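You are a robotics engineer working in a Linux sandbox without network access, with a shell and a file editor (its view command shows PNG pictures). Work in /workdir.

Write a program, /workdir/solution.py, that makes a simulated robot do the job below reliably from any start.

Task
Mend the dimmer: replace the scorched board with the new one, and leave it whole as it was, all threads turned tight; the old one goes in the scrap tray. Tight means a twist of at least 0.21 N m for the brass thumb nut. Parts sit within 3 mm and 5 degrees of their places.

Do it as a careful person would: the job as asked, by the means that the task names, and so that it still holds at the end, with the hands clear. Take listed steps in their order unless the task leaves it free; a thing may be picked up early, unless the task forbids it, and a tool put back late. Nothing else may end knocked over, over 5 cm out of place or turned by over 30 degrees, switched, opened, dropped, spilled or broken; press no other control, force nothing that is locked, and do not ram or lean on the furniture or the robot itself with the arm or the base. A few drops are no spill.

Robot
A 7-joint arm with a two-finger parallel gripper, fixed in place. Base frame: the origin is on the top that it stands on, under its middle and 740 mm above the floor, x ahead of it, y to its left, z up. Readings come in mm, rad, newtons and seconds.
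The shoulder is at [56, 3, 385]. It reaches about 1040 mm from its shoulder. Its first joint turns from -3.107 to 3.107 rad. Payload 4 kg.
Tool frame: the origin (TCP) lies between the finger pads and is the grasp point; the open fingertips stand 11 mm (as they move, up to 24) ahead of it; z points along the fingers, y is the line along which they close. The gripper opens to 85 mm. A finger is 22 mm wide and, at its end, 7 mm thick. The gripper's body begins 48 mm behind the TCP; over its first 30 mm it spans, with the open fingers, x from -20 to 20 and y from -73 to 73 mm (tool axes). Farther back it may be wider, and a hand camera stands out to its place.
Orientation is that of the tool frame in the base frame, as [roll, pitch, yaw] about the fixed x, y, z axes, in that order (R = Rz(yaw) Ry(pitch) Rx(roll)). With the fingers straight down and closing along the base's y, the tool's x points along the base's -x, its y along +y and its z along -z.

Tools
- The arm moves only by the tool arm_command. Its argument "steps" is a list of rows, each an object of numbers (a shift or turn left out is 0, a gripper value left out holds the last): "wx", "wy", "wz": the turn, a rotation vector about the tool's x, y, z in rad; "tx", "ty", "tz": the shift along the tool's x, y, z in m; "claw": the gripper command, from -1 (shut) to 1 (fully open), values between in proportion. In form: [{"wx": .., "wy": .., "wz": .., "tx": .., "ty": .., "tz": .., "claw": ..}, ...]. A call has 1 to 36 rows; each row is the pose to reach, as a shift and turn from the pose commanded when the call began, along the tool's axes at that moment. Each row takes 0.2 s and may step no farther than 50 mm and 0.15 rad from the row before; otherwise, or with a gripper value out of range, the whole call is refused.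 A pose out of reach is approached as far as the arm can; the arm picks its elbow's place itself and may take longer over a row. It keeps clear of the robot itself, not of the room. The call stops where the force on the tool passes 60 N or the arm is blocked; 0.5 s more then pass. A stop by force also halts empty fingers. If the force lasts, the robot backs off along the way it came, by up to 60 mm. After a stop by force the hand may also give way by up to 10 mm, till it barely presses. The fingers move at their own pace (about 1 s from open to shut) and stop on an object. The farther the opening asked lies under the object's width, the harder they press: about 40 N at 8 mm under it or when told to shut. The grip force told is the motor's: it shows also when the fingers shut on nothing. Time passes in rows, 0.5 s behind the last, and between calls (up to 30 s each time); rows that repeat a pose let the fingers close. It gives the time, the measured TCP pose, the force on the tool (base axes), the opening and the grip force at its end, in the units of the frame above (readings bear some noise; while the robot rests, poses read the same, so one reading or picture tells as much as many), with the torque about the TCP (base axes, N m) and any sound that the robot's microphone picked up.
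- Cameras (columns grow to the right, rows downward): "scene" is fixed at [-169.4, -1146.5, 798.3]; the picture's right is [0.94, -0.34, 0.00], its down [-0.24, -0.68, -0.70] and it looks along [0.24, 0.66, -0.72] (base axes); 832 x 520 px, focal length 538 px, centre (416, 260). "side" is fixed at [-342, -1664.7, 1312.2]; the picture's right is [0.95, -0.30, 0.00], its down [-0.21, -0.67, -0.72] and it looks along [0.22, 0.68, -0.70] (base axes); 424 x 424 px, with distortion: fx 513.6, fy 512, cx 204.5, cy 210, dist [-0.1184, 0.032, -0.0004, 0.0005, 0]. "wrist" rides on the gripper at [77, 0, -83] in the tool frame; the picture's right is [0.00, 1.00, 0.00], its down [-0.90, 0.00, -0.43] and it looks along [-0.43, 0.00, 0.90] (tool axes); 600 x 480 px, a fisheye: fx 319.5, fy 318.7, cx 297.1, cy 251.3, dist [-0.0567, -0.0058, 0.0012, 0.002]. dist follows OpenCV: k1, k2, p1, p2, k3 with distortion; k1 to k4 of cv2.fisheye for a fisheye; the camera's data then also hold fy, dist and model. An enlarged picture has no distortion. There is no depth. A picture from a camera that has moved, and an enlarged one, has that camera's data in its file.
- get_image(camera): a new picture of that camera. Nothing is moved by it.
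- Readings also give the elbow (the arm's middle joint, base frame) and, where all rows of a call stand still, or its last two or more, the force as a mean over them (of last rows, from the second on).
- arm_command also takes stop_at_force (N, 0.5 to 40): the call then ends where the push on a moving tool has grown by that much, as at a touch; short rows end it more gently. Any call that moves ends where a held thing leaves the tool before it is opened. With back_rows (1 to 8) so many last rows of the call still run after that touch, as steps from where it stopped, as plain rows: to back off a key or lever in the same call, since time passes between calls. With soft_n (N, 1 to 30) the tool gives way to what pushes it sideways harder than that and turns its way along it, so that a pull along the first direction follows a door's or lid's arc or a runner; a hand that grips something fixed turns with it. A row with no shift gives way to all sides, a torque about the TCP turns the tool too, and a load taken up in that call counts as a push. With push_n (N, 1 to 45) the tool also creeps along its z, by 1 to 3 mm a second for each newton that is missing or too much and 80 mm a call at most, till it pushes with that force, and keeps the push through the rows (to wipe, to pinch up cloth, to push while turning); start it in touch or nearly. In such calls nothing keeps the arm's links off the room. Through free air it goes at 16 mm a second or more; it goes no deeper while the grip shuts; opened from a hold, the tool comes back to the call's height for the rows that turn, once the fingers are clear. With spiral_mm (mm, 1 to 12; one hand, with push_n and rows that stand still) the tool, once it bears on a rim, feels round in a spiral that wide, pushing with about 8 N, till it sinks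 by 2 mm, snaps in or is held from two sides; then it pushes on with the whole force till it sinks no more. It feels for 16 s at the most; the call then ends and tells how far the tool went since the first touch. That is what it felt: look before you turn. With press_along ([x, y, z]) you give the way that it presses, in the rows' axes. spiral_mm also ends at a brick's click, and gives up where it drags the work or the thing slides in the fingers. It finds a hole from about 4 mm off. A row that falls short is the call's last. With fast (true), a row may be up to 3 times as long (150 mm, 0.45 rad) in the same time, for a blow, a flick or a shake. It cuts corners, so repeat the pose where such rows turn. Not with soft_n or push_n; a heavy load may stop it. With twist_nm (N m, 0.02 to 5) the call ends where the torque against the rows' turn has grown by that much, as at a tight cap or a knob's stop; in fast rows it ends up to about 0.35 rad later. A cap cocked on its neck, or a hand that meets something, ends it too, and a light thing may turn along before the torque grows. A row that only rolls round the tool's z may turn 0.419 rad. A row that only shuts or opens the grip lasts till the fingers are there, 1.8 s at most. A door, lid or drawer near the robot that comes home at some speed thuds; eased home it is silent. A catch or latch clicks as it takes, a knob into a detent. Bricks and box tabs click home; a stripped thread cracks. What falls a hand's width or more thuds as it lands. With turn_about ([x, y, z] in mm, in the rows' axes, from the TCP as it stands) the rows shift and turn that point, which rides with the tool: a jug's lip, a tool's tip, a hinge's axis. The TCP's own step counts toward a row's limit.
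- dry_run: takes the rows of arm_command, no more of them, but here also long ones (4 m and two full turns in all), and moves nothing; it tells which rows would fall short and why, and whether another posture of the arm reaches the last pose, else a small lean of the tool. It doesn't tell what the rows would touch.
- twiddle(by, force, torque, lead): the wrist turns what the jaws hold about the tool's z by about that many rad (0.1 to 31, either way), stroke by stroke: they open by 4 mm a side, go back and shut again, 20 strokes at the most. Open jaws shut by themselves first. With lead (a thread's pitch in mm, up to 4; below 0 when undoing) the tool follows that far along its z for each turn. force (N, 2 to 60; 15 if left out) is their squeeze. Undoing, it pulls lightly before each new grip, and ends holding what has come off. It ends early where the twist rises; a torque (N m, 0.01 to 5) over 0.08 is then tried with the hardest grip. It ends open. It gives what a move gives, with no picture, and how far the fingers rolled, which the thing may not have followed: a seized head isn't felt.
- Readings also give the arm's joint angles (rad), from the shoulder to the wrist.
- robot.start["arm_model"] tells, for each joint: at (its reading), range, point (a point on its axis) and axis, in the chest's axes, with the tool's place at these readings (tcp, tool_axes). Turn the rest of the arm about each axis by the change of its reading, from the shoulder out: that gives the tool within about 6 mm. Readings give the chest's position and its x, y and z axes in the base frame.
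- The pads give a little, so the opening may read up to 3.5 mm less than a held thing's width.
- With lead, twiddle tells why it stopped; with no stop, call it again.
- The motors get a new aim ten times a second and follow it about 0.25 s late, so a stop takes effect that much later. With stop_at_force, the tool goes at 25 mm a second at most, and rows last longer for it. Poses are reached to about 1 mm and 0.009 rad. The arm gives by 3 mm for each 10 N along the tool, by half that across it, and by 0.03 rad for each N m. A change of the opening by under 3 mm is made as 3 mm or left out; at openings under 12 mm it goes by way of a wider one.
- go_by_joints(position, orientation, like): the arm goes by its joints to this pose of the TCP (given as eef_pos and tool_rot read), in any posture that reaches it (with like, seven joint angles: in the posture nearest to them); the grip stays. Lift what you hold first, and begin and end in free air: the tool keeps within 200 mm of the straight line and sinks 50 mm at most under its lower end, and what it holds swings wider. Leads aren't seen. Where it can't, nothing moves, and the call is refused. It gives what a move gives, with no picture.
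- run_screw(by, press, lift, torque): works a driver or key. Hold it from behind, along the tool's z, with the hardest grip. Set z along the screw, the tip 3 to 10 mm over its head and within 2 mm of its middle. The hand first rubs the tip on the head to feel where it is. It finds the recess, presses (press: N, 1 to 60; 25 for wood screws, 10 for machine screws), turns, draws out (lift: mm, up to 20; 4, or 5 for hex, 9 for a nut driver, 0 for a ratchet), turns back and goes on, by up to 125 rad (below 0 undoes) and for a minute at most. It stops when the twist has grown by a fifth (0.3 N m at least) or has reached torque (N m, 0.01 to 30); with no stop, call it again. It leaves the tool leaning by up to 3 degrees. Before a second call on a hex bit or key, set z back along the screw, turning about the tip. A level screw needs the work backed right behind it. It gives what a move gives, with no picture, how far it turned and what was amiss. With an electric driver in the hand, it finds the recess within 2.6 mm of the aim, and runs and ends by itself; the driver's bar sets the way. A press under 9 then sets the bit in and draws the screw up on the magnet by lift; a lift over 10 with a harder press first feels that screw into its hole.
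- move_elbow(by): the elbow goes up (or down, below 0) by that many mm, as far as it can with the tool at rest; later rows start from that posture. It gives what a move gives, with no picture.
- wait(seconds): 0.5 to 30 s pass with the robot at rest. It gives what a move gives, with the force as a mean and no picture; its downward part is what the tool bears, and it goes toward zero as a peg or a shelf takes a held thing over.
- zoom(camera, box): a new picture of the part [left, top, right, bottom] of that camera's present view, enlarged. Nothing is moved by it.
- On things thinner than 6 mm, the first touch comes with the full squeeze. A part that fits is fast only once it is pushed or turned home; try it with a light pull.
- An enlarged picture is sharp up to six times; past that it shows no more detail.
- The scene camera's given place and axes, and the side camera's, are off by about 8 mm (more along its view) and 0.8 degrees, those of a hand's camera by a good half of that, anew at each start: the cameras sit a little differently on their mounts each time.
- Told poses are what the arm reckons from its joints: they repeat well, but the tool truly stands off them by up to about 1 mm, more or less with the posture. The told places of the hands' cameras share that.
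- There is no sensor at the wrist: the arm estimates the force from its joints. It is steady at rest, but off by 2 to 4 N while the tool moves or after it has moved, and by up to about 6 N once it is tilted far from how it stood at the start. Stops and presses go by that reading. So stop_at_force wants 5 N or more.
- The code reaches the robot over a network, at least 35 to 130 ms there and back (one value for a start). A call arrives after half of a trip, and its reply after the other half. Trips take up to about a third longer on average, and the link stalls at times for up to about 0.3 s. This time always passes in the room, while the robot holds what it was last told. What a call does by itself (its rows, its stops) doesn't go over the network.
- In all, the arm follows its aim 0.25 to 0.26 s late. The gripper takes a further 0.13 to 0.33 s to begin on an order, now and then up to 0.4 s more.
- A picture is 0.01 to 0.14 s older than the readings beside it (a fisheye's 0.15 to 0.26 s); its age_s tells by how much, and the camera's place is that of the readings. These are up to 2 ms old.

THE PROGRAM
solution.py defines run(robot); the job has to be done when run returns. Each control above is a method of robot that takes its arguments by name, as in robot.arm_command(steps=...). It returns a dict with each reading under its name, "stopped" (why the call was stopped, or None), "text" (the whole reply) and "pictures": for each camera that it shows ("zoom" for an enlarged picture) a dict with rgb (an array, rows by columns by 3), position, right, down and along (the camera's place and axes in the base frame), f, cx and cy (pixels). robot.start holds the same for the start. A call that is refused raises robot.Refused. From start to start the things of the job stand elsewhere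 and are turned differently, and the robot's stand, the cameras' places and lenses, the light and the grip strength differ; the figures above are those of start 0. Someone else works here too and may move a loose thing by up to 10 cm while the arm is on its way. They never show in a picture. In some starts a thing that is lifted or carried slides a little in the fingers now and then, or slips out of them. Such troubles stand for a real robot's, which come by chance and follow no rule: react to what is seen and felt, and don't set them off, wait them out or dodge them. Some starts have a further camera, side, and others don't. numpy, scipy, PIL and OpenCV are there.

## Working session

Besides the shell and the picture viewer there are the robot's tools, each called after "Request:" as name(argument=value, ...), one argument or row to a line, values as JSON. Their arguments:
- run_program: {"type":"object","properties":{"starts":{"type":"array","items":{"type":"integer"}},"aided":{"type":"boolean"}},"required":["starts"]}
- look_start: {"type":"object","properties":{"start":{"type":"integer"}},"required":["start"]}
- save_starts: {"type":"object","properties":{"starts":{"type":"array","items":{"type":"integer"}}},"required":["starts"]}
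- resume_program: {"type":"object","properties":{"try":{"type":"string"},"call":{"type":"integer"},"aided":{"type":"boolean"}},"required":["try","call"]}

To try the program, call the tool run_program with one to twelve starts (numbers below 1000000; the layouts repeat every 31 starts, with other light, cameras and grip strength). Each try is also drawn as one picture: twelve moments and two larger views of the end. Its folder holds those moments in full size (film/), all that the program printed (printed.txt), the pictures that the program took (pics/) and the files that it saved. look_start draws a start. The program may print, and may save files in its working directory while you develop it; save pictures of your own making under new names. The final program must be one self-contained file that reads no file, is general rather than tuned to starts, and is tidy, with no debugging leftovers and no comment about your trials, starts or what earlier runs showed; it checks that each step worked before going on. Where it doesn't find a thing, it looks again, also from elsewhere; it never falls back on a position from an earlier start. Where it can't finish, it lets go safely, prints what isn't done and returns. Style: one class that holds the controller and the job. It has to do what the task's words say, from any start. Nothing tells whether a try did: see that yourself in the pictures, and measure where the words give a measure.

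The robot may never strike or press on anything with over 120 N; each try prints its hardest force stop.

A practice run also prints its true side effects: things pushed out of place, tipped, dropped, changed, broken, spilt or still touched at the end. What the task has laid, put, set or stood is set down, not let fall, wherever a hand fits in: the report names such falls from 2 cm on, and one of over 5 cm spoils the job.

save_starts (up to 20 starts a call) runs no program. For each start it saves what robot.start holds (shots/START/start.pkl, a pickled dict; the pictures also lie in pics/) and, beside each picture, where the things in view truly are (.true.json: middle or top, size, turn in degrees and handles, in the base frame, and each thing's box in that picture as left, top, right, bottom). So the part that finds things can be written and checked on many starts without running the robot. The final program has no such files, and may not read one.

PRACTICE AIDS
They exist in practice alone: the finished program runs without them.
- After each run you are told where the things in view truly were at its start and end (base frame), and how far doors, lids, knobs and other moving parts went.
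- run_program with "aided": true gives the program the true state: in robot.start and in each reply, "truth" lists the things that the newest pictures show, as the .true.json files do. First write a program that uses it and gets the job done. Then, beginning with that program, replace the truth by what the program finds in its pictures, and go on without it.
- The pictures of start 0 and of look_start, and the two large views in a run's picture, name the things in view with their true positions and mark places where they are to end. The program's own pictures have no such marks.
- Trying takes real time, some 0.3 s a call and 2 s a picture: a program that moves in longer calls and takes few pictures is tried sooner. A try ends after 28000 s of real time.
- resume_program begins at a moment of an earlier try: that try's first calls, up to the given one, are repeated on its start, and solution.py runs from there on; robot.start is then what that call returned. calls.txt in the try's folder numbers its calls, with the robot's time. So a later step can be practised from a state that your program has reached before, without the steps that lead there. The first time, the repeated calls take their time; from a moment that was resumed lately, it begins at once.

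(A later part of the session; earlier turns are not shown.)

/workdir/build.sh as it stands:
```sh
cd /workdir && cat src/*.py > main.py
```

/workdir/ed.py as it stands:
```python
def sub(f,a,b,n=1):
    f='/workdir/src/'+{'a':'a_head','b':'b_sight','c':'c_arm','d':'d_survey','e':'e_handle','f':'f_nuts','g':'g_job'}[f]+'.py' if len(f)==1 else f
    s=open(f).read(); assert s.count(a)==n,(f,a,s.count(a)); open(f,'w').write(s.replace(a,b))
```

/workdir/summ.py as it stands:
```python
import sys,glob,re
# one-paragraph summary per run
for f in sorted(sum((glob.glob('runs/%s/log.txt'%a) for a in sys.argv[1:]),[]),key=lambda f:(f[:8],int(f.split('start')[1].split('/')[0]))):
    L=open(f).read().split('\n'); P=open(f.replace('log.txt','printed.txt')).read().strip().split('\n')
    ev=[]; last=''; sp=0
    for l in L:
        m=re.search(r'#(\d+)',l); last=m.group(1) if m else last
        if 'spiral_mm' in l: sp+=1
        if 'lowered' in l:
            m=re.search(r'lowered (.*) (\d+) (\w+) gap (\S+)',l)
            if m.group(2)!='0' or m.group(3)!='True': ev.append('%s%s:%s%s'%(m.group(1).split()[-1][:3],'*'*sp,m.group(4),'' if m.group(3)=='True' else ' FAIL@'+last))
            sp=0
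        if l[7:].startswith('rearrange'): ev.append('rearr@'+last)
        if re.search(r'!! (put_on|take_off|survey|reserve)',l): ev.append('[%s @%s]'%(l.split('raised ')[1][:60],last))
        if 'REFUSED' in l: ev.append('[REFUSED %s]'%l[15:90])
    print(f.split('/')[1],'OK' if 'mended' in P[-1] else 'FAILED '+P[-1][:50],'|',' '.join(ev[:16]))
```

```bash
cd /workdir && (python t_c.py 0 1 > /tmp/c0.txt 2>&1 & python t_c.py 1 1 > /tmp/c1.txt 2>&1; wait; cat /tmp/c0.txt /tmp/c1.txt | cut -c1-110)
```

```text
039_start17 |m| 7 misfit 0.15 diff 0.01 0.04 [7, 7, 7, 7] minq 0.83 10s
039_start28 |m| 7 misfit 0.16 diff 0.32 2.42 [5, 7, 7, 6] minq 0.71 9s
040_start63 |m| 9 misfit 0.16 diff 0.02 0.05 [7, 7, 7, 7] minq 0.80 9s
040_start65 |m| 4 misfit 0.17 diff 0.01 0.04 [7, 7, 7, 7] minq 0.87 9s
040_start67 |m| 9 misfit 0.11 diff 0.00 0.05 [6, 7, 7, 7] minq 0.74 9s
040_start69 |m| 6 misfit 0.17 diff 0.01 0.04 [7, 7, 7, 7] minq 0.86 10s
040_start71 |m| 9 misfit 0.15 diff 0.01 0.03 [6, 7, 7, 7] minq 0.87 10s
040_start73 |m| 10 misfit 0.14 diff 0.01 0.03 [5, 7, 7, 7] minq 0.81 9s
041_start75 |m| 11 misfit 0.19 diff 0.01 0.03 [4, 7, 7, 7] minq 0.90 9s
041_start77 |m| 6 misfit 0.16 diff 0.01 0.04 [7, 7, 7, 7] minq 0.90 9s
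041_start79 |m| 7 misfit 0.20 diff 0.01 0.04 [7, 7, 7, 7] minq 0.80 8s
041_start81 |m| 5 misfit 0.18 diff 0.01 0.02 [4, 7, 7, 7] minq 0.90 9s
041_start83 |m| 12 misfit 0.18 diff 0.02 0.07 [5, 7, 7, 7] minq 0.91 9s
041_start85 |m| 8 misfit 0.13 diff 0.01 0.03 [6, 7, 7, 7] minq 0.79 10s
042_start86 |m| 6 misfit 0.22 diff 0.01 0.09 [6, 7, 7, 7] minq 0.80 10s
042_start88 |m| 6 misfit 0.14 diff 0.01 0.02 [7, 7, 7, 7] minq 0.82 9s
042_start90 |m| 19 misfit 0.15 diff 0.01 0.05 [3, 7, 7, 7] minq 0.84 8s
042_start92 |m| 3 misfit 0.16 diff 0.01 0.07 [7, 7, 7, 7] minq 0.77 9s
042_start94 |m| 13 misfit 0.15 diff 0.01 0.02 [6, 7, 7, 7] minq 0.80 10s
042_start96 |m| 4 misfit 0.14 diff 0.01 0.03 [5, 7, 7, 7] minq 0.88 9s
043_start101 |m| 8 misfit 0.15 diff 0.00 0.01 [7, 7, 7, 7] minq 0.80 9s
043_start103 |m| 9 misfit 0.14 diff 0.01 0.03 [6, 7, 7, 7] minq 0.79 9s
043_start105 |m| 17 misfit 0.12 diff 0.13 0.73 [3, 6, 6, 6] minq 0.70 9s
043_start107 |m| 14 misfit 0.12 diff 0.35 3.37 [4, 7, 7, 7] minq 0.88 9s
043_start97 |m| 12 misfit 0.16 diff 0.02 0.06 [6, 7, 7, 7] minq 0.90 7s
043_start99 |m| 2 misfit 0.15 diff 0.01 0.04 [7, 7, 7, 7] minq 0.77 6s
039_start24 |m| 14 misfit 0.17 diff 0.01 0.00 [4, 7, 7, 7] minq 0.88 9s
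040_start62 |m| 4 misfit 0.16 diff 0.01 0.07 [7, 7, 7, 7] minq 0.84 8s
040_start64 |m| 5 misfit 0.13 diff 0.01 0.04 [6, 6, 7, 7] minq 0.74 9s
040_start66 |m| 12 misfit 0.16 diff 0.02 0.06 [7, 7, 7, 7] minq 0.86 9s
040_start68 |m| 14 misfit 0.14 diff 0.00 0.05 [5, 7, 7, 7] minq 0.89 9s
040_start70 |m| 6 misfit 0.18 diff 0.01 0.04 [7, 7, 7, 7] minq 0.78 10s
040_start72 |m| 12 misfit 0.13 diff 0.02 0.08 [3, 7, 7, 7] minq 0.87 8s
041_start74 |m| 6 misfit 0.16 diff 0.01 0.03 [7, 7, 7, 7] minq 0.82 9s
041_start76 |m| 10 misfit 0.14 diff 0.01 0.03 [6, 7, 7, 7] minq 0.89 10s
041_start78 |m| 13 misfit 0.14 diff 0.02 0.05 [7, 7, 7, 7] minq 0.89 8s
041_start80 |m| 6 misfit 0.16 diff 0.01 0.06 [7, 7, 7, 7] minq 0.73 8s
041_start82 |m| 11 misfit 0.13 diff 0.01 0.02 [6, 7, 7, 7] minq 0.89 8s
041_start84 |m| 6 misfit 0.13 diff 0.01 0.07 [6, 7, 7, 7] minq 0.76 10s
042_start80 |m| 4 misfit 0.15 diff 0.48 1.53 [6, 7, 7, 6] minq 0.71 9s
042_start87 |m| 12 misfit 0.14 diff 0.01 0.05 [6, 7, 7, 7] minq 0.86 10s
042_start89 |m| 7 misfit 0.15 diff 0.02 0.07 [6, 7, 7, 7] minq 0.80 9s
042_start91 |m| 4 misfit 0.16 diff 0.00 0.01 [7, 7, 7, 7] minq 0.86 9s
042_start93 |m| 5 misfit 0.13 diff 0.12 0.48 [7, 7, 7, 7] minq 0.85 10s
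042_start95 |m| 6 misfit 0.13 diff 0.01 0.04 [7, 7, 7, 7] minq 0.85 8s
043_start100 |m| 4 misfit 0.13 diff 0.21 0.70 [7, 7, 7, 6] minq 0.71 9s
043_start102 |m| 15 misfit 0.15 diff 0.00 0.03 [3, 7, 7, 7] minq 0.79 10s
043_start104 |m| 6 misfit 0.14 diff 0.01 0.03 [7, 7, 7, 7] minq 0.80 8s
043_start106 |m| 5 misfit 0.16 diff 0.01 0.04 [7, 7, 7, 7] minq 0.89 9s
043_start108 |m| 8 misfit 0.17 diff 0.01 0.04 [4, 7, 7, 7] minq 0.89 9s
043_start98 |m| 6 misfit 0.14 diff 0.01 0.06 [7, 7, 7, 7] minq 0.88 8s
```

```bash
cd /workdir && python - <<'E'
from ed import sub
sub('d','least = max(0.55, 0.75 * max(','least = max(0.55, 0.68 * max(')
E
grep -n -B3 -A1 "# -* planning" src/*.py | head -20; tail -c 200 src/d*.py | cat -A | tail -3; ls src; sh build.sh; awk 'length>100' main.py | wc -l; cat solution.py
```

```text
src/e_handle.py:1:    # -------------------------------------------------------------------------------- planning
src/e_handle.py-2-
                    self.fallen.discard(name)$
                return$
        raise RuntimeError(f"the fallen {name} was not found")$
a_head.py
b_sight.py
c_arm.py
d_survey.py
e_handle.py
f_nuts.py
g_job.py
z_end.py
0
import sys; sys.path.insert(0,'/workdir')
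import dbg, main as M
def run(robot):
    spy=dbg.install(robot); j=M.DimmerRepair(spy)
    try: j.run()
    finally: dbg.state(j)
```

```bash
cd /workdir && echo "" >> src/d_survey.py && sh build.sh && grep -n -B3 "# -* planning" main.py && python -c "import main" && (python -m pyflakes main.py 2>&1 | head -3); for i in 043_start104; do grep -n -E "lowered|!!|fallen" runs/$i/log.txt | cut -c1-170 | head -50; done
```

```text
1242-                return
1243-        raise RuntimeError(f"the fallen {name} was not found")
1244-
1245:    # -------------------------------------------------------------------------------- planning
python3.13: No module named pyflakes
155:[ 316] lowered first nut 0 True gap -0.3 [459. 549.   0.   0.]
247:[ 507] lowered second nut 0 True gap -0.3 [261. 171.   0.  90.]
303:[ 583] lowered cover 0 True gap 0.6 [ 387.  351.    0. -120.]
353:[ 650] lowered bar 0 True gap -0.7 [ 207.  495.    0. -120.]
405:[ 720] lowered old board 0 True gap 0.4 [175.09 305.89   4.   -21.62]
452:[ 770] !! locate raised the new board is not between the fingers
453:[ 770] !! set_down raised the new board is not between the fingers
454:[ 770] !! put_on raised the new board is not between the fingers
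583:[1135] lowered new board 4 False gap 9.8 [ 339.13  527.91   30.   -119.95]
597:[1162] lowered new board 0 True gap -0.3 [513. 531.   0. 100.]
670:[1287] lowered new board 4 True gap 0.1 [ 339.25  527.52   30.   -119.97]
738:[1406] lowered bar 34 True gap -0.1 [ 339.28  527.84   79.   -119.96]
802:[1524] lowered cover 20 True gap -0.7 [ 339.1   527.77   24.   -119.96]
851:[1601] lowered first nut 10 True gap -0.4 [386.54 609.81 103.    90.05]
996:[1849] lowered second nut 10 True gap -0.8 [292.78 446.86 103.   120.05]
```

Request:
run_program(
  starts=[107,109],
  aided=true,
)

```text
start 107: the program ran to its end; ended at 1071 s after 598 calls; force stops 0; side effects: none; picture: runs/044_start107/film.png
truly, at the start (base frame, mm): dimmer chassis middle [519.0, 9.0, 57.0], turned 69.0 degrees; new board middle [192.0, 133.0, 24.0], turned 24.0 degrees; vented cover middle [519.0, 9.0, 72.0], turned 69.0 degrees; brass thumb nut middle [485.0, -78.0, 103.0], turned 69.0 degrees; brass thumb nut middle [552.0, 97.0, 103.0], turned 69.0 degrees; scrap top [773.0, 60.0, 4.0], turned -37.0 degrees; scrap tray middle [773.0, 60.0, 13.0], turned -37.0 degrees; leaflet middle [478.0, 346.0, 133.0], turned 7.0 degrees
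truly, at the end (base frame, mm): dimmer chassis middle [518.0, 9.0, 57.0], turned 69.0 degrees; new board middle [518.0, 9.0, 54.0], turned 69.0 degrees; vented cover middle [519.0, 10.0, 72.0], turned 69.0 degrees; brass thumb nut middle [484.0, -78.0, 103.0], turned 86.0 degrees; brass thumb nut middle [552.0, 97.0, 103.0], turned 179.0 degrees; scorched board middle [774.0, 59.0, 28.0], turned -38.0 degrees; scrap top [773.0, 60.0, 4.0], turned -37.0 degrees; leaflet middle [478.0, 346.0, 133.0], turned 7.0 degrees; scrap tray middle [773.0, 60.0, 13.0], turned -37.0 degrees
The dimmer is mended.

start 109: the program ran to its end; ended at 979 s after 523 calls; force stops 0; side effects: none; picture: runs/044_start109/film.png
truly, at the start (base frame, mm): dimmer chassis middle [520.0, 89.0, 57.0], turned -23.0 degrees; new board middle [318.0, 55.0, 24.0], turned 75.0 degrees; vented cover middle [520.0, 89.0, 72.0], turned -23.0 degrees; brass thumb nut middle [434.0, 126.0, 103.0], turned -23.0 degrees; brass thumb nut middle [607.0, 52.0, 103.0], turned -23.0 degrees; scrap top [811.0, 88.0, 4.0], turned -24.0 degrees; leaflet middle [555.0, 334.0, 133.0], turned -3.0 degrees
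truly, at the end (base frame, mm): dimmer chassis middle [520.0, 88.0, 57.0], turned -23.0 degrees; new board middle [521.0, 88.0, 54.0], turned -23.0 degrees; vented cover middle [520.0, 89.0, 72.0], turned -23.0 degrees; brass thumb nut middle [434.0, 126.0, 103.0], turned 109.0 degrees; brass thumb nut middle [606.0, 51.0, 103.0], turned -88.0 degrees; scorched board middle [800.0, 95.0, 28.0], turned -24.0 degrees; scrap top [811.0, 88.0, 4.0], turned -24.0 degrees; scrap tray middle [811.0, 88.0, 13.0], turned -24.0 degrees; leaflet middle [555.0, 334.0, 133.0], turned -3.0 degrees
The dimmer is mended.
```

```bash
cd /workdir && python summ.py '044_*'; sed -n 505,600p runs/043_start104/log.txt | cut -c1-200
```

```text
044_start107 OK | boa:0.1 bar:-0.1 cov:-0.3 nut:-0.3 nut:-0.7
044_start109 OK | boa:0.3 bar:-0.7 cov:0.1 nut:-0.6 nut:-0.7
[ 903]  fit p062 board  q 0.48 n 971 [536.12 528.91  -0.    26.39] change [ 0.01 -0.   -0.   -0.    0.    0.  ]
[ 904]  fit p062 board  q 0.49 n 971 [536.12 528.91  -0.04  26.39] change [-0.13  0.11 -0.04 -0.06  0.11  0.07]
[ 909]  fit p062 board  q 0.49 n 970 [536.12 528.91  -0.04  26.38] change [ 0.   -0.    0.    0.02 -0.05 -0.  ]
[ 910]  fit p062 board  q 0.34 n 835 [ 543.54  523.62   25.1  -153.  ] change [-4.19 -0.   -6.92  0.    0.69 -0.  ]
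[ 913]  fit p062 board  q 0.42 n 840 [ 542.54  523.5    25.1  -152.64] change [ 0.95 -0.    0.35 -0.    0.37 -0.  ]
[ 914]  fit p062 board  q 0.38 n 806 [ 548.88  524.08    4.1  -153.65] change [-9.18  3.1  -8.88  3.    0.03 -0.23]
[ 916]  fit p062 board  q 0.39 n 803 [ 548.91  524.17    4.23 -153.63] change [-0.07  0.14  0.06  0.06  0.03  0.06]
[ 918]  fit p062 board  q 0.28 n 884 [533.49 535.46  25.1   29.01] change [ 0.42  0.   -6.15  0.    2.7  -0.  ]
[ 920]  fit p062 board  q 0.30 n 876 [533.51 535.6   25.1   29.16] change [ 0.09  0.   -0.11  0.    0.14  0.  ]
[ 921]  fit p062 board  q 0.40 n 764 [544.97 531.82   0.24  25.43] change [ 9.11 -0.76  2.21 12.36 -1.08 -1.77]
[ 924]  fit p062 board  q 0.45 n 773 [545.93 532.38   0.52  25.7 ] change [ 1.09  0.28 -0.16  0.32 -0.48 -3.4 ]
[ 925]  fit p062 board  q 0.39 n 800 [ 534.44  535.41   25.1  -157.78] change [-1.26 -0.   -5.68  0.    4.1   0.  ]
[ 929]  fit p062 board  q 0.41 n 800 [ 534.65  535.21   25.1  -158.12] change [-0.11 -0.    0.26  0.    0.34  0.  ]
[ 930]  fit p062 board  q 0.40 n 767 [ 544.34  531.06    0.8  -153.19] change [ -8.2    0.2    2.61 -13.34  -0.6    0.88]
[ 931]  fit p062 board  q 0.29 n 766 [ 542.75  530.54    0.1  -153.49] change [ 1.67  0.71 -0.09  0.14  0.09  0.89]
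[ 934]  fit p062 board  q 0.29 n 945 [527.42 529.5   25.1   27.28] change [-7.66  0.    5.5   0.   -0.97  0.  ]
[ 935]  fit p062 board  q 0.35 n 863 [526.33 529.24  25.1   27.2 ] change [-1.09  0.    0.27  0.    0.08  0.  ]
[ 940]  fit p062 board  q 0.39 n 805 [532.97 532.64  -0.27  27.2 ] change [-1.29  1.27  5.85  6.15 -0.93 -0.91]
[ 941]  fit p062 board  q 0.44 n 809 [534.89 530.75   6.41  26.99] change [ 0.95 -6.9  -1.83 -0.43  0.22  0.09]
[ 941] pick new board
[ 959]   #303 arm_com 1  t 601.6 [535.6, 532.9, 270.5] F [1.6, -0.8, 2.4] gap 44.5 0.1 q [ 0.74  1.04 -0.12  0.61 -0.04  1.36  0.89] 
          miss [-0.  -0.4 -0.3 -2.9 -0.9 -1.6]
[ 963]   #304 arm_com 16  t 605.6 [535.5, 529.5, 87.0] F [0.9, -2.7, -0.5] gap 44.5 0.0 q [ 0.85  1.34  0.09  0.5  -0.09  1.31 -0.35] 
          miss [-0.5  0.  -0.  -0.8  3.   0.9]
[ 967]  fit p063 board  q 0.92 n 289 [ 535.97  528.57    0.   -153.77] change [ 0.64  0.22  0.   -0.   -0.   -0.14]
[ 968]   #307 arm_com 1  t 607.7 [536.1, 529.9, 62.5] F [0.6, -1.1, 1.1] gap 44.5 0.1 q [ 0.85  1.37  0.09  0.51 -0.09  1.26 -0.35] 
          miss [ 0.6  0.9  2.5  1.9 -0.2  3.3]
[ 968]   #308 arm_com 1  t 608.6 [535.3, 528.0, 58.4] F [-0.2, 0.6, -0.5] gap 44.5 0.1 q [ 0.85  1.37  0.09  0.52 -0.09  1.25 -0.35] 
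          miss [-0.2 -1.  -1.6 -1.4  1.5  3.3]
[ 969]   #309 arm_com 1  t 609.4 [535.2, 528.2, 59.9] F [0.0, -0.5, -0.4] gap 44.5 0.1 q [ 0.85  1.37  0.09  0.52 -0.09  1.26 -0.35] 
          miss [-0.3 -0.8 -0.1 -1.4  1.5  3.3]
[ 970]   #310 arm_com 1  t 610.2 [535.4, 529.2, 59.7] F [0.2, -0.1, 0.4] gap 44.5 0.0 q [ 0.86  1.38  0.09  0.51 -0.09  1.26 -0.36] 
          miss [-0.1  0.2 -0.3 -1.4  1.5 -5.7]
[ 971]   #311 arm_com 6 {'stop_at_force': 10} t 612.1 [535.1, 528.8, 31.8] F [0.6, -0.7, 2.3] gap 44.5 0.0 q [ 0.85  1.42  0.09  0.5  -0.09  1.23 -0.36] 
          miss [-0.4 -0.2 -0.2 -1.4  1.5 -5.7]
[ 972]   #312 arm_com 1  t 612.8 [535.1, 528.7, 31.9] F [0.6, -0.8, 2.4] gap 44.5 0.0 q [ 0.85  1.42  0.09  0.5  -0.09  1.23 -0.36] 
          miss [-0.4 -0.3 -0.1 -1.4  1.5 -5.7]
[ 973]   #313 arm_com 1  t 613.6 [535.6, 528.6, 31.8] F [-0.3, -0.2, 0.4] gap 44.5 0.1 q [ 0.85  1.42  0.09  0.5  -0.09  1.23 -0.35] 
          miss [ 0.1 -0.4 -0.2 -0.4  2.1  3.3]
[ 974]   #314 arm_com 1  t 614.4 [535.5, 528.9, 32.1] F [-0.1, -0.2, 0.5] gap 44.5 0.1 q [ 0.85  1.42  0.09  0.5  -0.09  1.23 -0.35] 
          miss [-0.  -0.1  0.1 -0.4  2.1  3.3]
[ 976]   #315 arm_com 1  t 615.7 [535.5, 528.9, 32.1] F [-0.3, -0.3, 0.4] gap 24.1 35.4 q [ 0.85  1.42  0.09  0.5  -0.09  1.23 -0.35] 
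          miss [-0.  -0.1  0.1 -0.4  2.1  3.3]
[ 980]  fit p064 board HELD q 0.89 n 235 [ 536.14  528.44    0.39 -153.79] change [-0.11  0.03  0.49 -0.09 -0.22 -0.13]
[ 980]  fit p064 board HELD q 0.89 n 235 [ 536.14  528.44    0.39 -153.79] change [-0.11  0.03  0.49 -0.1  -0.22 -0.13]
[ 980] set_down chassis
[ 980] locate chassis
[ 987]   #318 arm_com 14  t 620.8 [447.2, 496.5, 199.7] F [-0.6, -1.3, -0.1] gap 24.1 35.8 q [ 0.91  0.94 -0.01  1.03  0.01  1.17  0.14] 
          miss [-0.5 -0.3 -0.8 -3.5 -2.1  2.9]
[ 996]  fit p065 chassis  q 0.64 n 527 [ 338.58  527.82    0.   -120.06] change [ 0.35 -0.42  0.   -0.   -0.   -0.12]
[1000]  search [66] 10 140 score 0.63 [ 336.13  527.91    0.   -116.95] was [ 339.13  527.91    0.   -119.95] 0.2s
[1009]  fit p067 chassis  q 0.64 n 527 [ 338.57  527.83    0.   -120.06] change [-1.03  2.21  0.   -0.   -0.   -3.11]
[1015]   #325 arm_com 9  t 627.2 [337.9, 528.1, 173.9] F [0.7, -0.3, -0.1] gap 24.1 35.5 q [ 1.08  0.9  -0.01  1.22  0.01  1.03 -0.04] 
          miss [-0.8 -0.2 -1.2 -1.8 -3.1  2.9]
[1021]  fit p068 board HELD q 0.89 n 236 [ 338.64  527.79  142.95 -119.97] change [ 0.04  0.02  0.33 -0.16 -0.34 -0.12]
[1021]  fit p068 board HELD q 0.89 n 236 [ 338.64  527.79  142.96 -119.97] change [ 0.04  0.02  0.33 -0.16 -0.33 -0.12]
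[1029]   #328 arm_com 20 {'stop_at_force': 9} t 633.3 [338.6, 529.0, 74.3] F [0.9, -0.5, 1.2] gap 24.1 35.7 q [ 1.08  1.05 -0.01  1.25  0.02  0.84 -0.05] 
          miss [-0.1  0.6 -1.  -2.8 -1.2  3.1]
[1031]   #329 arm_com 1 {'stop_at_force': 9} t 634.1 [338.5, 528.6, 69.5] F [-0.2, -0.1, 0.0] gap 24.1 36.1 q [ 1.08  1.06 -0.01  1.25  0.02  0.83 -0.05] 
          miss [-0.2  0.2 -0.8 -2.9 -1.1  1.1]
[1033]   #330 arm_com 1  t 634.9 [338.5, 528.7, 69.5] F [0.0, -0.2, 0.0] gap 24.1 35.8 q [ 1.08  1.06 -0.01  1.25  0.02  0.83 -0.05] 
          miss [-0.2  0.3 -0.8 -2.9 -1.1  1.1]
[1036]   #331 arm_com 11 {'stop_at_force': 5} t 636.5 [338.5, 528.7, 68.3] F [0.1, -0.1, -1.0] gap 24.1 35.3 q [ 1.08  1.06 -0.01  1.27  0.02  0.81 -0.05] ["stopped in row 5: the force on the tool cha
          miss [-0.2  0.3 11.3  3.2 -4.6 -0.9]
[1053]   #332 arm_com 3 {'push_n': 6, 'spiral_mm': 3, 'press_along': [-0.0049999791666926465, -0.0035926009533263853, 0.9999810465337444]} t 645.6 [337.4, 526.5, 66.9] F [2.5, 0.6, 0.5] gap 24.1 35.7 
          miss [ -1.1  -2.2  -1.4  39.7 -19.3   0.1]
[1057]   #333 arm_com 9 {'stop_at_force': 5} t 647.1 [337.4, 526.6, 66.6] F [0.2, 0.5, 0.6] gap 24.1 35.6 q [ 1.08  1.03 -0.01  1.34  0.02  0.73 -0.05] ["stopped in row 5: the force on the tool change
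          miss [-0.   0.1 10.4 -1.7  1.  -0. ]
[1086]   #334 arm_com 3 {'push_n': 6, 'spiral_mm': 3, 'press_along': [-0.04698269807777426, -0.00040689656765988125, 0.998895620431142]} t 661.8 [337.9, 527.1, 65.7] F [0.6, -1.0, 1.4] gap 24.1 36.0 q
          miss [  0.5   0.5  -0.9  -0.7  -9.1 -19.4]
[1089]   #335 arm_com 8 {'stop_at_force': 5} t 663.2 [338.0, 527.1, 65.7] F [0.8, -0.3, -0.1] gap 24.1 36.3 q [ 1.09  1.03 -0.01  1.34  0.03  0.72 -0.08] ["stopped in row 4: the force on the tool chan
          miss [ 0.1  0.   9.5 -0.   0.   0. ]
[1125]   #336 arm_com 3 {'push_n': 6, 'spiral_mm': 3, 'press_along': [-0.05097789437503232, -0.008581375665693074, 0.9986629132378813]} t 680.4 [338.2, 527.3, 65.4] F [-1.1, 0.0, -1.1] gap 24.1 35.7 q
          miss [ 0.2  0.2 -0.3  5.9 -5.8 22.9]
[1131]  fit p069 board HELD q 0.64 n 236 [ 339.83  527.73   30.75 -119.73] change [ 0.8   0.19 -2.64  0.1  -1.81  0.09]
[1131]  fit p069 board HELD q 0.66 n 234 [ 340.9   531.09   35.08 -119.22] change [-2.9  -0.5   1.48 -0.57 -1.95  0.59]
[1135]   #339 arm_com 4 {'stop_at_force': 20} t 683.5 [342.4, 526.9, 75.2] F [0.3, -0.4, -0.4] gap 24.1 35.7 q [ 1.07  1.03 -0.03  1.29  0.04  0.79 -0.05] 
          miss [ 3.8 -1.4  1.8 -7.5 -5.9 13.7]
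[1135] lowered new board 4 False gap 9.8 [ 339.13  527.91   30.   -119.95]
[1135] set_down bench
[1143]   #340 arm_com 20  t 688.2 [481.2, 529.9, 160.6] F [-1.3, -1.0, 1.1] gap 24.1 35.7 q [ 1.04  1.14  0.42  0.77 -0.38  1.29 -1.76] 
          miss [-0.7 -0.7  0.5  5.9  0.4 -1.9]
[1146]   #341 arm_com 7  t 690.2 [512.8, 531.5, 90.6] F [0.5, -1.5, -0.3] gap 24.1 36.1 q [ 0.99  1.31  0.47  0.6  -0.45  1.3  -2.13] 
          miss [ 0.2  0.1  0.2  1.3  2.1 -1.7]
[1151]  fit p070 board HELD q 0.94 n 237 [513.42 531.52  55.85  99.88] change [ 0.17 -0.2   0.32 -0.59 -2.12 -0.04]
[1151]  fit p070 board HELD q 0.92 n 236 [513.47 531.19  56.11  99.9 ] change [-0.16 -0.18  0.58 -0.57 -2.13 -0.03]
[1157]   #344 arm_com 11 {'stop_at_force': 9} t 694.7 [512.9, 532.0, 39.5] F [1.8, -0.4, 1.6] gap 24.1 36.1 q [ 0.98  1.41  0.47  0.53 -0.44  1.29 -2.16] 
          miss [ 0.3 -0.3 -0.1  5.4 -3.8 -0.2]
[1159]   #345 arm_com 1  t 695.4 [512.9, 532.1, 39.8] F [2.0, -0.3, 1.7] gap 24.1 35.7 q [ 0.98  1.41  0.47  0.53 -0.44  1.29 -2.16] 
          miss [ 0.3 -0.2  0.2  5.4 -3.8 -0.2]
[1162]   #346 arm_com 9 {'stop_at_force': 5} t 697.9 [512.6, 532.6, 35.3] F [1.5, -0.3, 2.2] gap 24.1 35.8 q [ 0.98  1.43  0.47  0.5  -0.44  1.3  -2.17] ["stopped in row 9: the force on the tool chang
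          miss [ 0.   0.3  5.9 -0.  -1.7  0.6]
[1162] lowered new board 0 True gap -0.3 [513. 531.   0. 100.]
[1164]   #347 arm_com 1  t 699.0 [512.6, 532.6, 35.2] F [1.7, -0.1, 1.7] gap 43.9 0.1 q [ 0.98  1.43  0.47  0.5  -0.44  1.3  -2.17] 
          miss [ 0.  -0.  -0.1 -0.  -0.   0. ]
[1165]   #348 arm_com 2  t 700.0 [512.9, 532.5, 90.7] F [1.1, -0.2, -0.8] gap 43.9 0.1 q [ 0.98  1.35  0.47  0.52 -0.42  1.37 -2.16] 
```

Request:
run_program(
  starts=[110,111,112,113,114,115,116,117,118,119,120,121],
  aided=true,
)

```text
start 110: the program ran to its end; ended at 958 s after 540 calls; force stops 0; side effects: none; picture: runs/045_start110/film.png
truly, at the start (base frame, mm): dimmer chassis middle [430.0, -3.0, 57.0], turned 0.0 degrees; new board middle [350.0, 125.0, 24.0], turned 161.0 degrees; vented cover middle [430.0, -3.0, 72.0], turned 0.0 degrees; brass thumb nut middle [336.0, -4.0, 103.0], turned 0.0 degrees; brass thumb nut middle [524.0, -2.0, 103.0], turned 0.0 degrees; scrap top [820.0, 86.0, 4.0], turned -35.0 degrees
truly, at the end (base frame, mm): dimmer chassis middle [430.0, -3.0, 57.0], turned 0.0 degrees; new board middle [430.0, -3.0, 54.0], turned 0.0 degrees; vented cover middle [430.0, -3.0, 72.0], turned 0.0 degrees; brass thumb nut middle [336.0, -4.0, 103.0], turned 39.0 degrees; brass thumb nut middle [524.0, -2.0, 103.0], turned 56.0 degrees; scorched board middle [821.0, 85.0, 28.0], turned -35.0 degrees; scrap top [820.0, 86.0, 4.0], turned -35.0 degrees; leaflet middle [452.0, 319.0, 133.0], turned -8.0 degrees; scrap tray middle [820.0, 86.0, 13.0], turned -35.0 degrees
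The dimmer is mended.

start 111: the program ran to its end; ended at 1059 s after 569 calls; force stops 0; side effects: none; picture: runs/045_start111/film.png
truly, at the start (base frame, mm): dimmer chassis middle [436.0, 77.0, 57.0], turned -3.0 degrees; new board middle [207.0, 166.0, 24.0], turned 131.0 degrees; vented cover middle [436.0, 77.0, 72.0], turned -3.0 degrees; brass thumb nut middle [342.0, 82.0, 103.0], turned -3.0 degrees; brass thumb nut middle [530.0, 72.0, 103.0], turned -3.0 degrees; scrap top [703.0, 174.0, 4.0], turned -14.0 degrees; scrap tray middle [703.0, 174.0, 13.0], turned -14.0 degrees; leaflet middle [463.0, 406.0, 133.0], turned -11.0 degrees
truly, at the end (base frame, mm): dimmer chassis middle [436.0, 77.0, 57.0], turned -3.0 degrees; new board middle [435.0, 76.0, 54.0], turned -3.0 degrees; vented cover middle [436.0, 77.0, 72.0], turned -3.0 degrees; brass thumb nut middle [342.0, 82.0, 103.0], turned 27.0 degrees; brass thumb nut middle [530.0, 72.0, 103.0], turned 42.0 degrees; scorched board middle [705.0, 174.0, 28.0], turned -14.0 degrees; scrap top [703.0, 174.0, 4.0], turned -14.0 degrees; scrap tray middle [703.0, 174.0, 13.0], turned -14.0 degrees; leaflet middle [463.0, 406.0, 133.0], turned -11.0 degrees
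Trouble: the first nut is not between the fingers.
The dimmer is mended.

start 112: the program ran to its end; ended at 1347 s after 659 calls; force stops 0; side effects: none; picture: runs/045_start112/film.png
truly, at the start (base frame, mm): dimmer chassis middle [511.0, 95.0, 57.0], turned -17.0 degrees; new board middle [252.0, 146.0, 24.0], turned -63.0 degrees; vented cover middle [510.0, 95.0, 72.0], turned -17.0 degrees; brass thumb nut middle [421.0, 123.0, 103.0], turned -17.0 degrees; brass thumb nut middle [600.0, 67.0, 103.0], turned -17.0 degrees; scrap top [817.0, 106.0, 4.0], turned -6.0 degrees; leaflet middle [545.0, 336.0, 133.0], turned 3.0 degrees; parts bin middle [35.0, 406.0, 63.0], turned 3.0 degrees
truly, at the end (base frame, mm): dimmer chassis middle [510.0, 95.0, 57.0], turned -17.0 degrees; new board middle [510.0, 95.0, 54.0], turned -17.0 degrees; vented cover middle [510.0, 96.0, 72.0], turned -17.0 degrees; brass thumb nut middle [421.0, 123.0, 103.0], turned 3.0 degrees; brass thumb nut middle [600.0, 67.0, 103.0], turned 47.0 degrees; scorched board middle [803.0, 107.0, 28.0], turned -6.0 degrees; scrap top [817.0, 106.0, 4.0], turned -6.0 degrees; leaflet middle [545.0, 336.0, 133.0], turned 3.0 degrees; scrap tray middle [817.0, 106.0, 13.0], turned -6.0 degrees
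Trouble: the new board is not between the fingers.
Trouble: the new board is not between the fingers.
The dimmer is mended.

start 113: the program ran to its end; ended at 991 s after 539 calls; force stops 0; side effects: none; picture: runs/045_start113/film.png
truly, at the start (base frame, mm): dimmer chassis middle [440.0, 44.0, 57.0], turned -34.0 degrees; new board middle [213.0, 79.0, 24.0], turned -68.0 degrees; vented cover middle [440.0, 44.0, 72.0], turned -34.0 degrees; brass thumb nut middle [362.0, 97.0, 103.0], turned -34.0 degrees; brass thumb nut middle [517.0, -9.0, 103.0], turned -34.0 degrees; scrap top [771.0, 134.0, 4.0], turned 17.0 degrees; leaflet middle [454.0, 375.0, 133.0], turned 2.0 degrees
truly, at the end (base frame, mm): dimmer chassis middle [439.0, 42.0, 57.0], turned -35.0 degrees; new board middle [438.0, 42.0, 54.0], turned -35.0 degrees; vented cover middle [439.0, 43.0, 72.0], turned -35.0 degrees; brass thumb nut middle [362.0, 96.0, 103.0], turned -63.0 degrees; brass thumb nut middle [516.0, -12.0, 103.0], turned -16.0 degrees; scorched board middle [772.0, 133.0, 28.0], turned 17.0 degrees; scrap top [771.0, 134.0, 4.0], turned 17.0 degrees; scrap tray middle [771.0, 134.0, 13.0], turned 17.0 degrees; leaflet middle [454.0, 375.0, 133.0], turned 2.0 degrees
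The dimmer is mended.

start 114: the program ran to its end; ended at 1286 s after 666 calls; force stops 0; side effects: none; picture: runs/045_start114/film.png
truly, at the start (base frame, mm): dimmer chassis middle [504.0, 70.0, 57.0], turned -23.0 degrees; new board middle [273.0, 112.0, 24.0], turned 82.0 degrees; vented cover middle [504.0, 70.0, 72.0], turned -23.0 degrees; brass thumb nut middle [418.0, 107.0, 103.0], turned -23.0 degrees; brass thumb nut middle [591.0, 33.0, 103.0], turned -23.0 degrees; scrap top [779.0, 19.0, 4.0], turned 1.0 degrees
truly, at the end (base frame, mm): dimmer chassis middle [504.0, 69.0, 57.0], turned -23.0 degrees; new board middle [504.0, 69.0, 54.0], turned -23.0 degrees; vented cover middle [504.0, 69.0, 72.0], turned -23.0 degrees; brass thumb nut middle [418.0, 106.0, 103.0], turned 115.0 degrees; brass thumb nut middle [590.0, 32.0, 103.0], turned -149.0 degrees; scorched board middle [780.0, 19.0, 28.0], turned 1.0 degrees; scrap top [779.0, 19.0, 4.0], turned 1.0 degrees; scrap tray middle [779.0, 19.0, 13.0], turned 1.0 degrees; leaflet middle [531.0, 394.0, 133.0], turned -8.0 degrees
Trouble: the bar is not between the fingers.
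Trouble: the old board is not between the fingers.
The dimmer is mended.

start 115: the simulator could not run this start; take another

start 116: the program ran to its end; ended at 1025 s after 553 calls; force stops 0; side effects: none; picture: runs/045_start116/film.png
truly, at the start (base frame, mm): dimmer chassis middle [411.0, 43.0, 57.0], turned 18.0 degrees; new board middle [171.0, -72.0, 24.0], turned -76.0 degrees; vented cover middle [411.0, 43.0, 72.0], turned 18.0 degrees; brass thumb nut middle [321.0, 14.0, 103.0], turned 18.0 degrees; brass thumb nut middle [500.0, 72.0, 103.0], turned 18.0 degrees; scrap top [754.0, -32.0, 4.0], turned 9.0 degrees; scrap tray middle [754.0, -32.0, 13.0], turned 9.0 degrees; leaflet middle [469.0, 321.0, 133.0], turned 5.0 degrees
truly, at the end (base frame, mm): dimmer chassis middle [410.0, 43.0, 57.0], turned 18.0 degrees; new board middle [410.0, 43.0, 54.0], turned 18.0 degrees; vented cover middle [411.0, 43.0, 72.0], turned 18.0 degrees; brass thumb nut middle [321.0, 14.0, 103.0], turned -34.0 degrees; brass thumb nut middle [500.0, 72.0, 103.0], turned 80.0 degrees; scorched board middle [756.0, -32.0, 28.0], turned 9.0 degrees; scrap top [754.0, -32.0, 4.0], turned 9.0 degrees; leaflet middle [469.0, 321.0, 133.0], turned 5.0 degrees; scrap tray middle [754.0, -32.0, 13.0], turned 9.0 degrees
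The dimmer is mended.

start 117: the program ran to its end; ended at 1056 s after 595 calls; force stops 0; side effects: none; picture: runs/045_start117/film.png
truly, at the start (base frame, mm): dimmer chassis middle [486.0, 172.0, 57.0], turned -15.0 degrees; new board middle [184.0, 152.0, 24.0], turned 20.0 degrees; vented cover middle [486.0, 172.0, 72.0], turned -15.0 degrees; brass thumb nut middle [395.0, 196.0, 103.0], turned -15.0 degrees; brass thumb nut middle [576.0, 147.0, 103.0], turned -15.0 degrees; scrap top [760.0, 221.0, 4.0], turned -18.0 degrees
truly, at the end (base frame, mm): dimmer chassis middle [486.0, 172.0, 57.0], turned -15.0 degrees; new board middle [486.0, 172.0, 54.0], turned -15.0 degrees; vented cover middle [486.0, 172.0, 72.0], turned -15.0 degrees; brass thumb nut middle [395.0, 196.0, 103.0], turned 116.0 degrees; brass thumb nut middle [576.0, 147.0, 103.0], turned 132.0 degrees; scorched board middle [761.0, 221.0, 28.0], turned -17.0 degrees; scrap top [760.0, 221.0, 4.0], turned -18.0 degrees; scrap tray middle [760.0, 221.0, 13.0], turned -18.0 degrees; leaflet middle [579.0, 448.0, 133.0], turned -9.0 degrees
Trouble: the second nut does not show where it should.
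The dimmer is mended.

start 118: the program ran to its end; ended at 1058 s after 552 calls; force stops 0; side effects: none; picture: runs/045_start118/film.png
truly, at the start (base frame, mm): dimmer chassis middle [32.0, -585.0, 57.0], turned 70.0 degrees; new board middle [-148.0, -637.0, 24.0], turned 91.0 degrees; vented cover middle [32.0, -585.0, 72.0], turned 70.0 degrees; brass thumb nut middle [1.0, -673.0, 103.0], turned 70.0 degrees; brass thumb nut middle [64.0, -496.0, 103.0], turned 70.0 degrees; scrap top [1.0, -295.0, 4.0], turned -109.0 degrees; scrap tray middle [1.0, -295.0, 13.0], turned -109.0 degrees
truly, at the end (base frame, mm): dimmer chassis middle [32.0, -585.0, 57.0], turned 70.0 degrees; new board middle [33.0, -585.0, 54.0], turned 70.0 degrees; vented cover middle [32.0, -585.0, 72.0], turned 70.0 degrees; brass thumb nut middle [0.0, -673.0, 103.0], turned -129.0 degrees; brass thumb nut middle [64.0, -496.0, 103.0], turned -105.0 degrees; scorched board middle [1.0, -296.0, 28.0], turned 71.0 degrees; scrap top [1.0, -295.0, 4.0], turned -109.0 degrees; scrap tray middle [1.0, -295.0, 13.0], turned -109.0 degrees; leaflet middle [-316.0, -395.0, 133.0], turned 83.0 degrees
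The dimmer is mended.

start 119: the program ran to its end; ended at 993 s after 543 calls; force stops 0; side effects: none; picture: runs/045_start119/film.png
truly, at the start (base frame, mm): dimmer chassis middle [459.0, 83.0, 57.0], turned 47.0 degrees; new board middle [234.0, 157.0, 24.0], turned 123.0 degrees; vented cover middle [459.0, 83.0, 72.0], turned 47.0 degrees; brass thumb nut middle [395.0, 15.0, 103.0], turned 47.0 degrees; brass thumb nut middle [523.0, 152.0, 103.0], turned 47.0 degrees; scrap top [747.0, 119.0, 4.0], turned 3.0 degrees; leaflet middle [462.0, 425.0, 133.0], turned 0.0 degrees; parts bin middle [-15.0, 406.0, 63.0], turned 3.0 degrees
truly, at the end (base frame, mm): dimmer chassis middle [459.0, 84.0, 57.0], turned 47.0 degrees; new board middle [459.0, 83.0, 54.0], turned 47.0 degrees; vented cover middle [459.0, 84.0, 72.0], turned 47.0 degrees; brass thumb nut middle [394.0, 15.0, 103.0], turned -95.0 degrees; brass thumb nut middle [523.0, 152.0, 103.0], turned -21.0 degrees; scorched board middle [747.0, 119.0, 28.0], turned 3.0 degrees; scrap top [747.0, 119.0, 4.0], turned 3.0 degrees; leaflet middle [462.0, 425.0, 133.0], turned 0.0 degrees; scrap tray middle [747.0, 119.0, 13.0], turned 3.0 degrees
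The dimmer is mended.

start 120: the program ran to its end; ended at 1327 s after 646 calls; force stops 0; side effects: none; picture: runs/045_start120/film.png
truly, at the start (base frame, mm): dimmer chassis middle [643.0, 9.0, 57.0], turned 18.0 degrees; new board middle [360.0, 32.0, 24.0], turned 23.0 degrees; vented cover middle [643.0, 9.0, 72.0], turned 18.0 degrees; brass thumb nut middle [553.0, -19.0, 103.0], turned 18.0 degrees; brass thumb nut middle [732.0, 37.0, 103.0], turned 18.0 degrees; scrap top [765.0, 180.0, 4.0], turned -2.0 degrees; leaflet middle [559.0, 419.0, 133.0], turned 16.0 degrees
truly, at the end (base frame, mm): dimmer chassis middle [642.0, 9.0, 57.0], turned 17.0 degrees; new board middle [643.0, 9.0, 54.0], turned 17.0 degrees; vented cover middle [642.0, 9.0, 72.0], turned 18.0 degrees; brass thumb nut middle [553.0, -19.0, 103.0], turned 121.0 degrees; brass thumb nut middle [732.0, 37.0, 103.0], turned 85.0 degrees; scorched board middle [765.0, 179.0, 28.0], turned -2.0 degrees; scrap top [765.0, 180.0, 4.0], turned -2.0 degrees; scrap tray middle [765.0, 180.0, 13.0], turned -2.0 degrees; leaflet middle [559.0, 419.0, 133.0], turned 16.0 degrees
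Trouble: the bar is not between the fingers.
Trouble: the bar does not show where it should.
The dimmer is mended.

start 121: the program ran to its end; ended at 1322 s after 637 calls; force stops 0; side effects: none; picture: runs/045_start121/film.png
truly, at the start (base frame, mm): dimmer chassis middle [33.0, 614.0, 57.0], turned -82.0 degrees; new board middle [211.0, 539.0, 24.0], turned -82.0 degrees; vented cover middle [33.0, 614.0, 72.0], turned -82.0 degrees; brass thumb nut middle [20.0, 707.0, 103.0], turned -82.0 degrees; brass thumb nut middle [47.0, 521.0, 103.0], turned -82.0 degrees; scrap top [213.0, 282.0, 4.0], turned 109.0 degrees
truly, at the end (base frame, mm): dimmer chassis middle [33.0, 614.0, 57.0], turned -82.0 degrees; new board middle [33.0, 615.0, 54.0], turned -82.0 degrees; vented cover middle [33.0, 614.0, 72.0], turned -81.0 degrees; brass thumb nut middle [19.0, 707.0, 103.0], turned 175.0 degrees; brass thumb nut middle [47.0, 521.0, 103.0], turned 71.0 degrees; scorched board middle [214.0, 281.0, 28.0], turned -71.0 degrees; scrap top [213.0, 282.0, 4.0], turned 109.0 degrees; scrap tray middle [213.0, 282.0, 13.0], turned 109.0 degrees
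Trouble: the new board is not between the fingers.
Trouble: the first nut is not between the fingers.
The dimmer is mended.
```

```bash
cd /workdir; python summ.py '045_*' 2>&1 | cut -c1-330; grep -n -B14 -A6 "!! .*does not show" runs/045_start117/log.txt | cut -c1-190 | head -60
```

```text
045_start110 OK | boa:0.0 bar*:0.2 cov:0.2 nut:-0.5 nut:-0.5
045_start111 OK | boa:-0.1 bar:-0.0 cov:-0.2 [the first nut is not between the fingers @387] nut:-0.6 nut:-0.6
045_start112 OK | [the new board is not between the fingers @293] [the new board is not between the fingers @367] rearr@404 boa:-0.4 bar:-0.1 cov:0.0 nut:-0.8 nut:-0.6
045_start113 OK | boa*:0.6 bar:0.2 cov:-0.2 nut:-0.4 nut:-0.8
045_start114 OK | [the bar is not between the fingers @210] [the old board is not between the fingers @275] boa:0.1 bar*:0.1 cov:-0.0 nut:0.1 nut:-0.6
045_start116 OK | boa:-0.5 bar:0.8 cov*:-0.4 nut:-0.7 nut:-0.6
045_start117 OK | boa:0.1 bar*:-0.2 cov:-0.3 nut:-0.8 [the second nut does not show where it should @509] nut:-0.6
045_start118 OK | boa:0.4 bar:-0.2 cov:0.4 nut:-0.5 rearr@476 nut:-0.5
045_start119 OK | boa:-0.5 bar:-0.2 cov:0.1 nut:-0.7 nut:-0.8
045_start120 OK | [the bar is not between the fingers @216] [the bar does not show where it should @273] boa:-0.5 bar*:-0.5 cov:-0.2 nut:-1.0 nut:-0.8
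045_start121 OK | [the new board is not between the fingers @288] boa:0.1 bar:0.3 cov:0.6 [the first nut is not between the fingers @442] nut:-0.5 nut:-0.5
830-          miss [-0.4  0.7 -0.6  5.  -2.5 -4.3]
831-[1149]   #504 arm_com 1  t 870.3 [394.4, 197.7, 122.1] F [1.2, -1.0, -0.3] gap 50.0 0.0 q [ 0.32  0.69 -0.29  2.05  0.42  0.46  0.91] 
832-          miss [-0.8  0.5  0.3  4.  -2.7  4.7]
833-[1149]   #505 arm_com 2  t 871.2 [394.7, 197.3, 177.6] F [1.6, 0.8, -3.9] gap 50.0 0.2 q [ 0.25  0.57 -0.38  2.01  0.35  0.62  0.97] 
834-          miss [-0.5  0.1  0.8  4.6 -4.7  4.7]
835-[1149] put_on second nut
836-[1149] locate second nut
837-[1152]   #506 arm_com 16  t 875.1 [672.0, 98.5, 109.8] F [1.6, 0.2, -1.4] gap 50.0 0.1 q [ 0.19  1.03  0.07  1.15 -0.07  0.96  0.05] 
838-          miss [ 0.2  0.4  0.6 -1.6 -0.3  1.4]
839-[1154]  fit p098 nut  q 0.95 n 75 [675.65  99.96   0.    89.98] change [ 0.96 -0.65  0.   -0.    0.   -0.02]
840-[1154] pick second nut
841-[1155]   #509 arm_com 4  t 878.1 [676.5, 100.6, 82.5] F [1.7, 1.9, -2.2] gap 50.0 0.0 q [ 0.21  1.09  0.11  1.13 -0.12  0.93 -0.09] 
842-          miss [ 0.1  0.8  1.  -1.6 -2.   4.3]
843-[1157]  fit p099 nut  q 0.02 n 74 [675.65  99.96   0.    89.98] change [0. 0. 0. 0. 0. 0.]
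844:[1157] !! pick raised the second nut does not show where it should
845:[1157] !! put_on raised the second nut does not show where it should
846-[1157] back_off
847-[1158]   #512 arm_com 1  t 880.1 [676.4, 100.5, 82.5] F [1.7, 1.8, -2.1] gap 50.0 0.0 q [ 0.21  1.09  0.11  1.13 -0.12  0.93 -0.09] 
848-          miss [ 0.   0.7  1.  -1.6 -2.   4.3]
849-[1159]   #513 arm_com 8 {'stop_at_force': 25} t 882.2 [676.6, 100.4, 122.8] F [2.5, 0.7, -4.0] gap 50.0 0.0 q [ 0.21  1.02  0.11  1.12 -0.11  0.99 -0.09] 
850-          miss [ 0.2  0.6  1.3 -1.6 -3.   4.3]
851-[1159] put_on second nut
```

```bash
cd /workdir && cp main.py old045.py && cp main.py solution.py && python - <<'E'
import ast,re
s=open('/workdir/solution.py').read(); t=ast.parse(s)
print([n.name for n in t.body if isinstance(n,ast.ClassDef)], sorted({(n.module if isinstance(n,ast.ImportFrom) else n.names[0].name) for n in ast.walk(t) if isinstance(n,(ast.Import,ast.ImportFrom))}))
print('suspicious:',re.findall(r'truth|open\(|pickle|imwrite|imread|np\.load|np\.save|TODO|debug',s), 'prints:',s.count('print('))
E
```

```text
['DimmerRepair'] ['contextlib', 'cv2', 'functools', 'itertools', 'numpy', 'numpy.linalg', 'scipy.optimize', 'scipy.spatial.transform', 'types']
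suspicious: [] prints: 2
```

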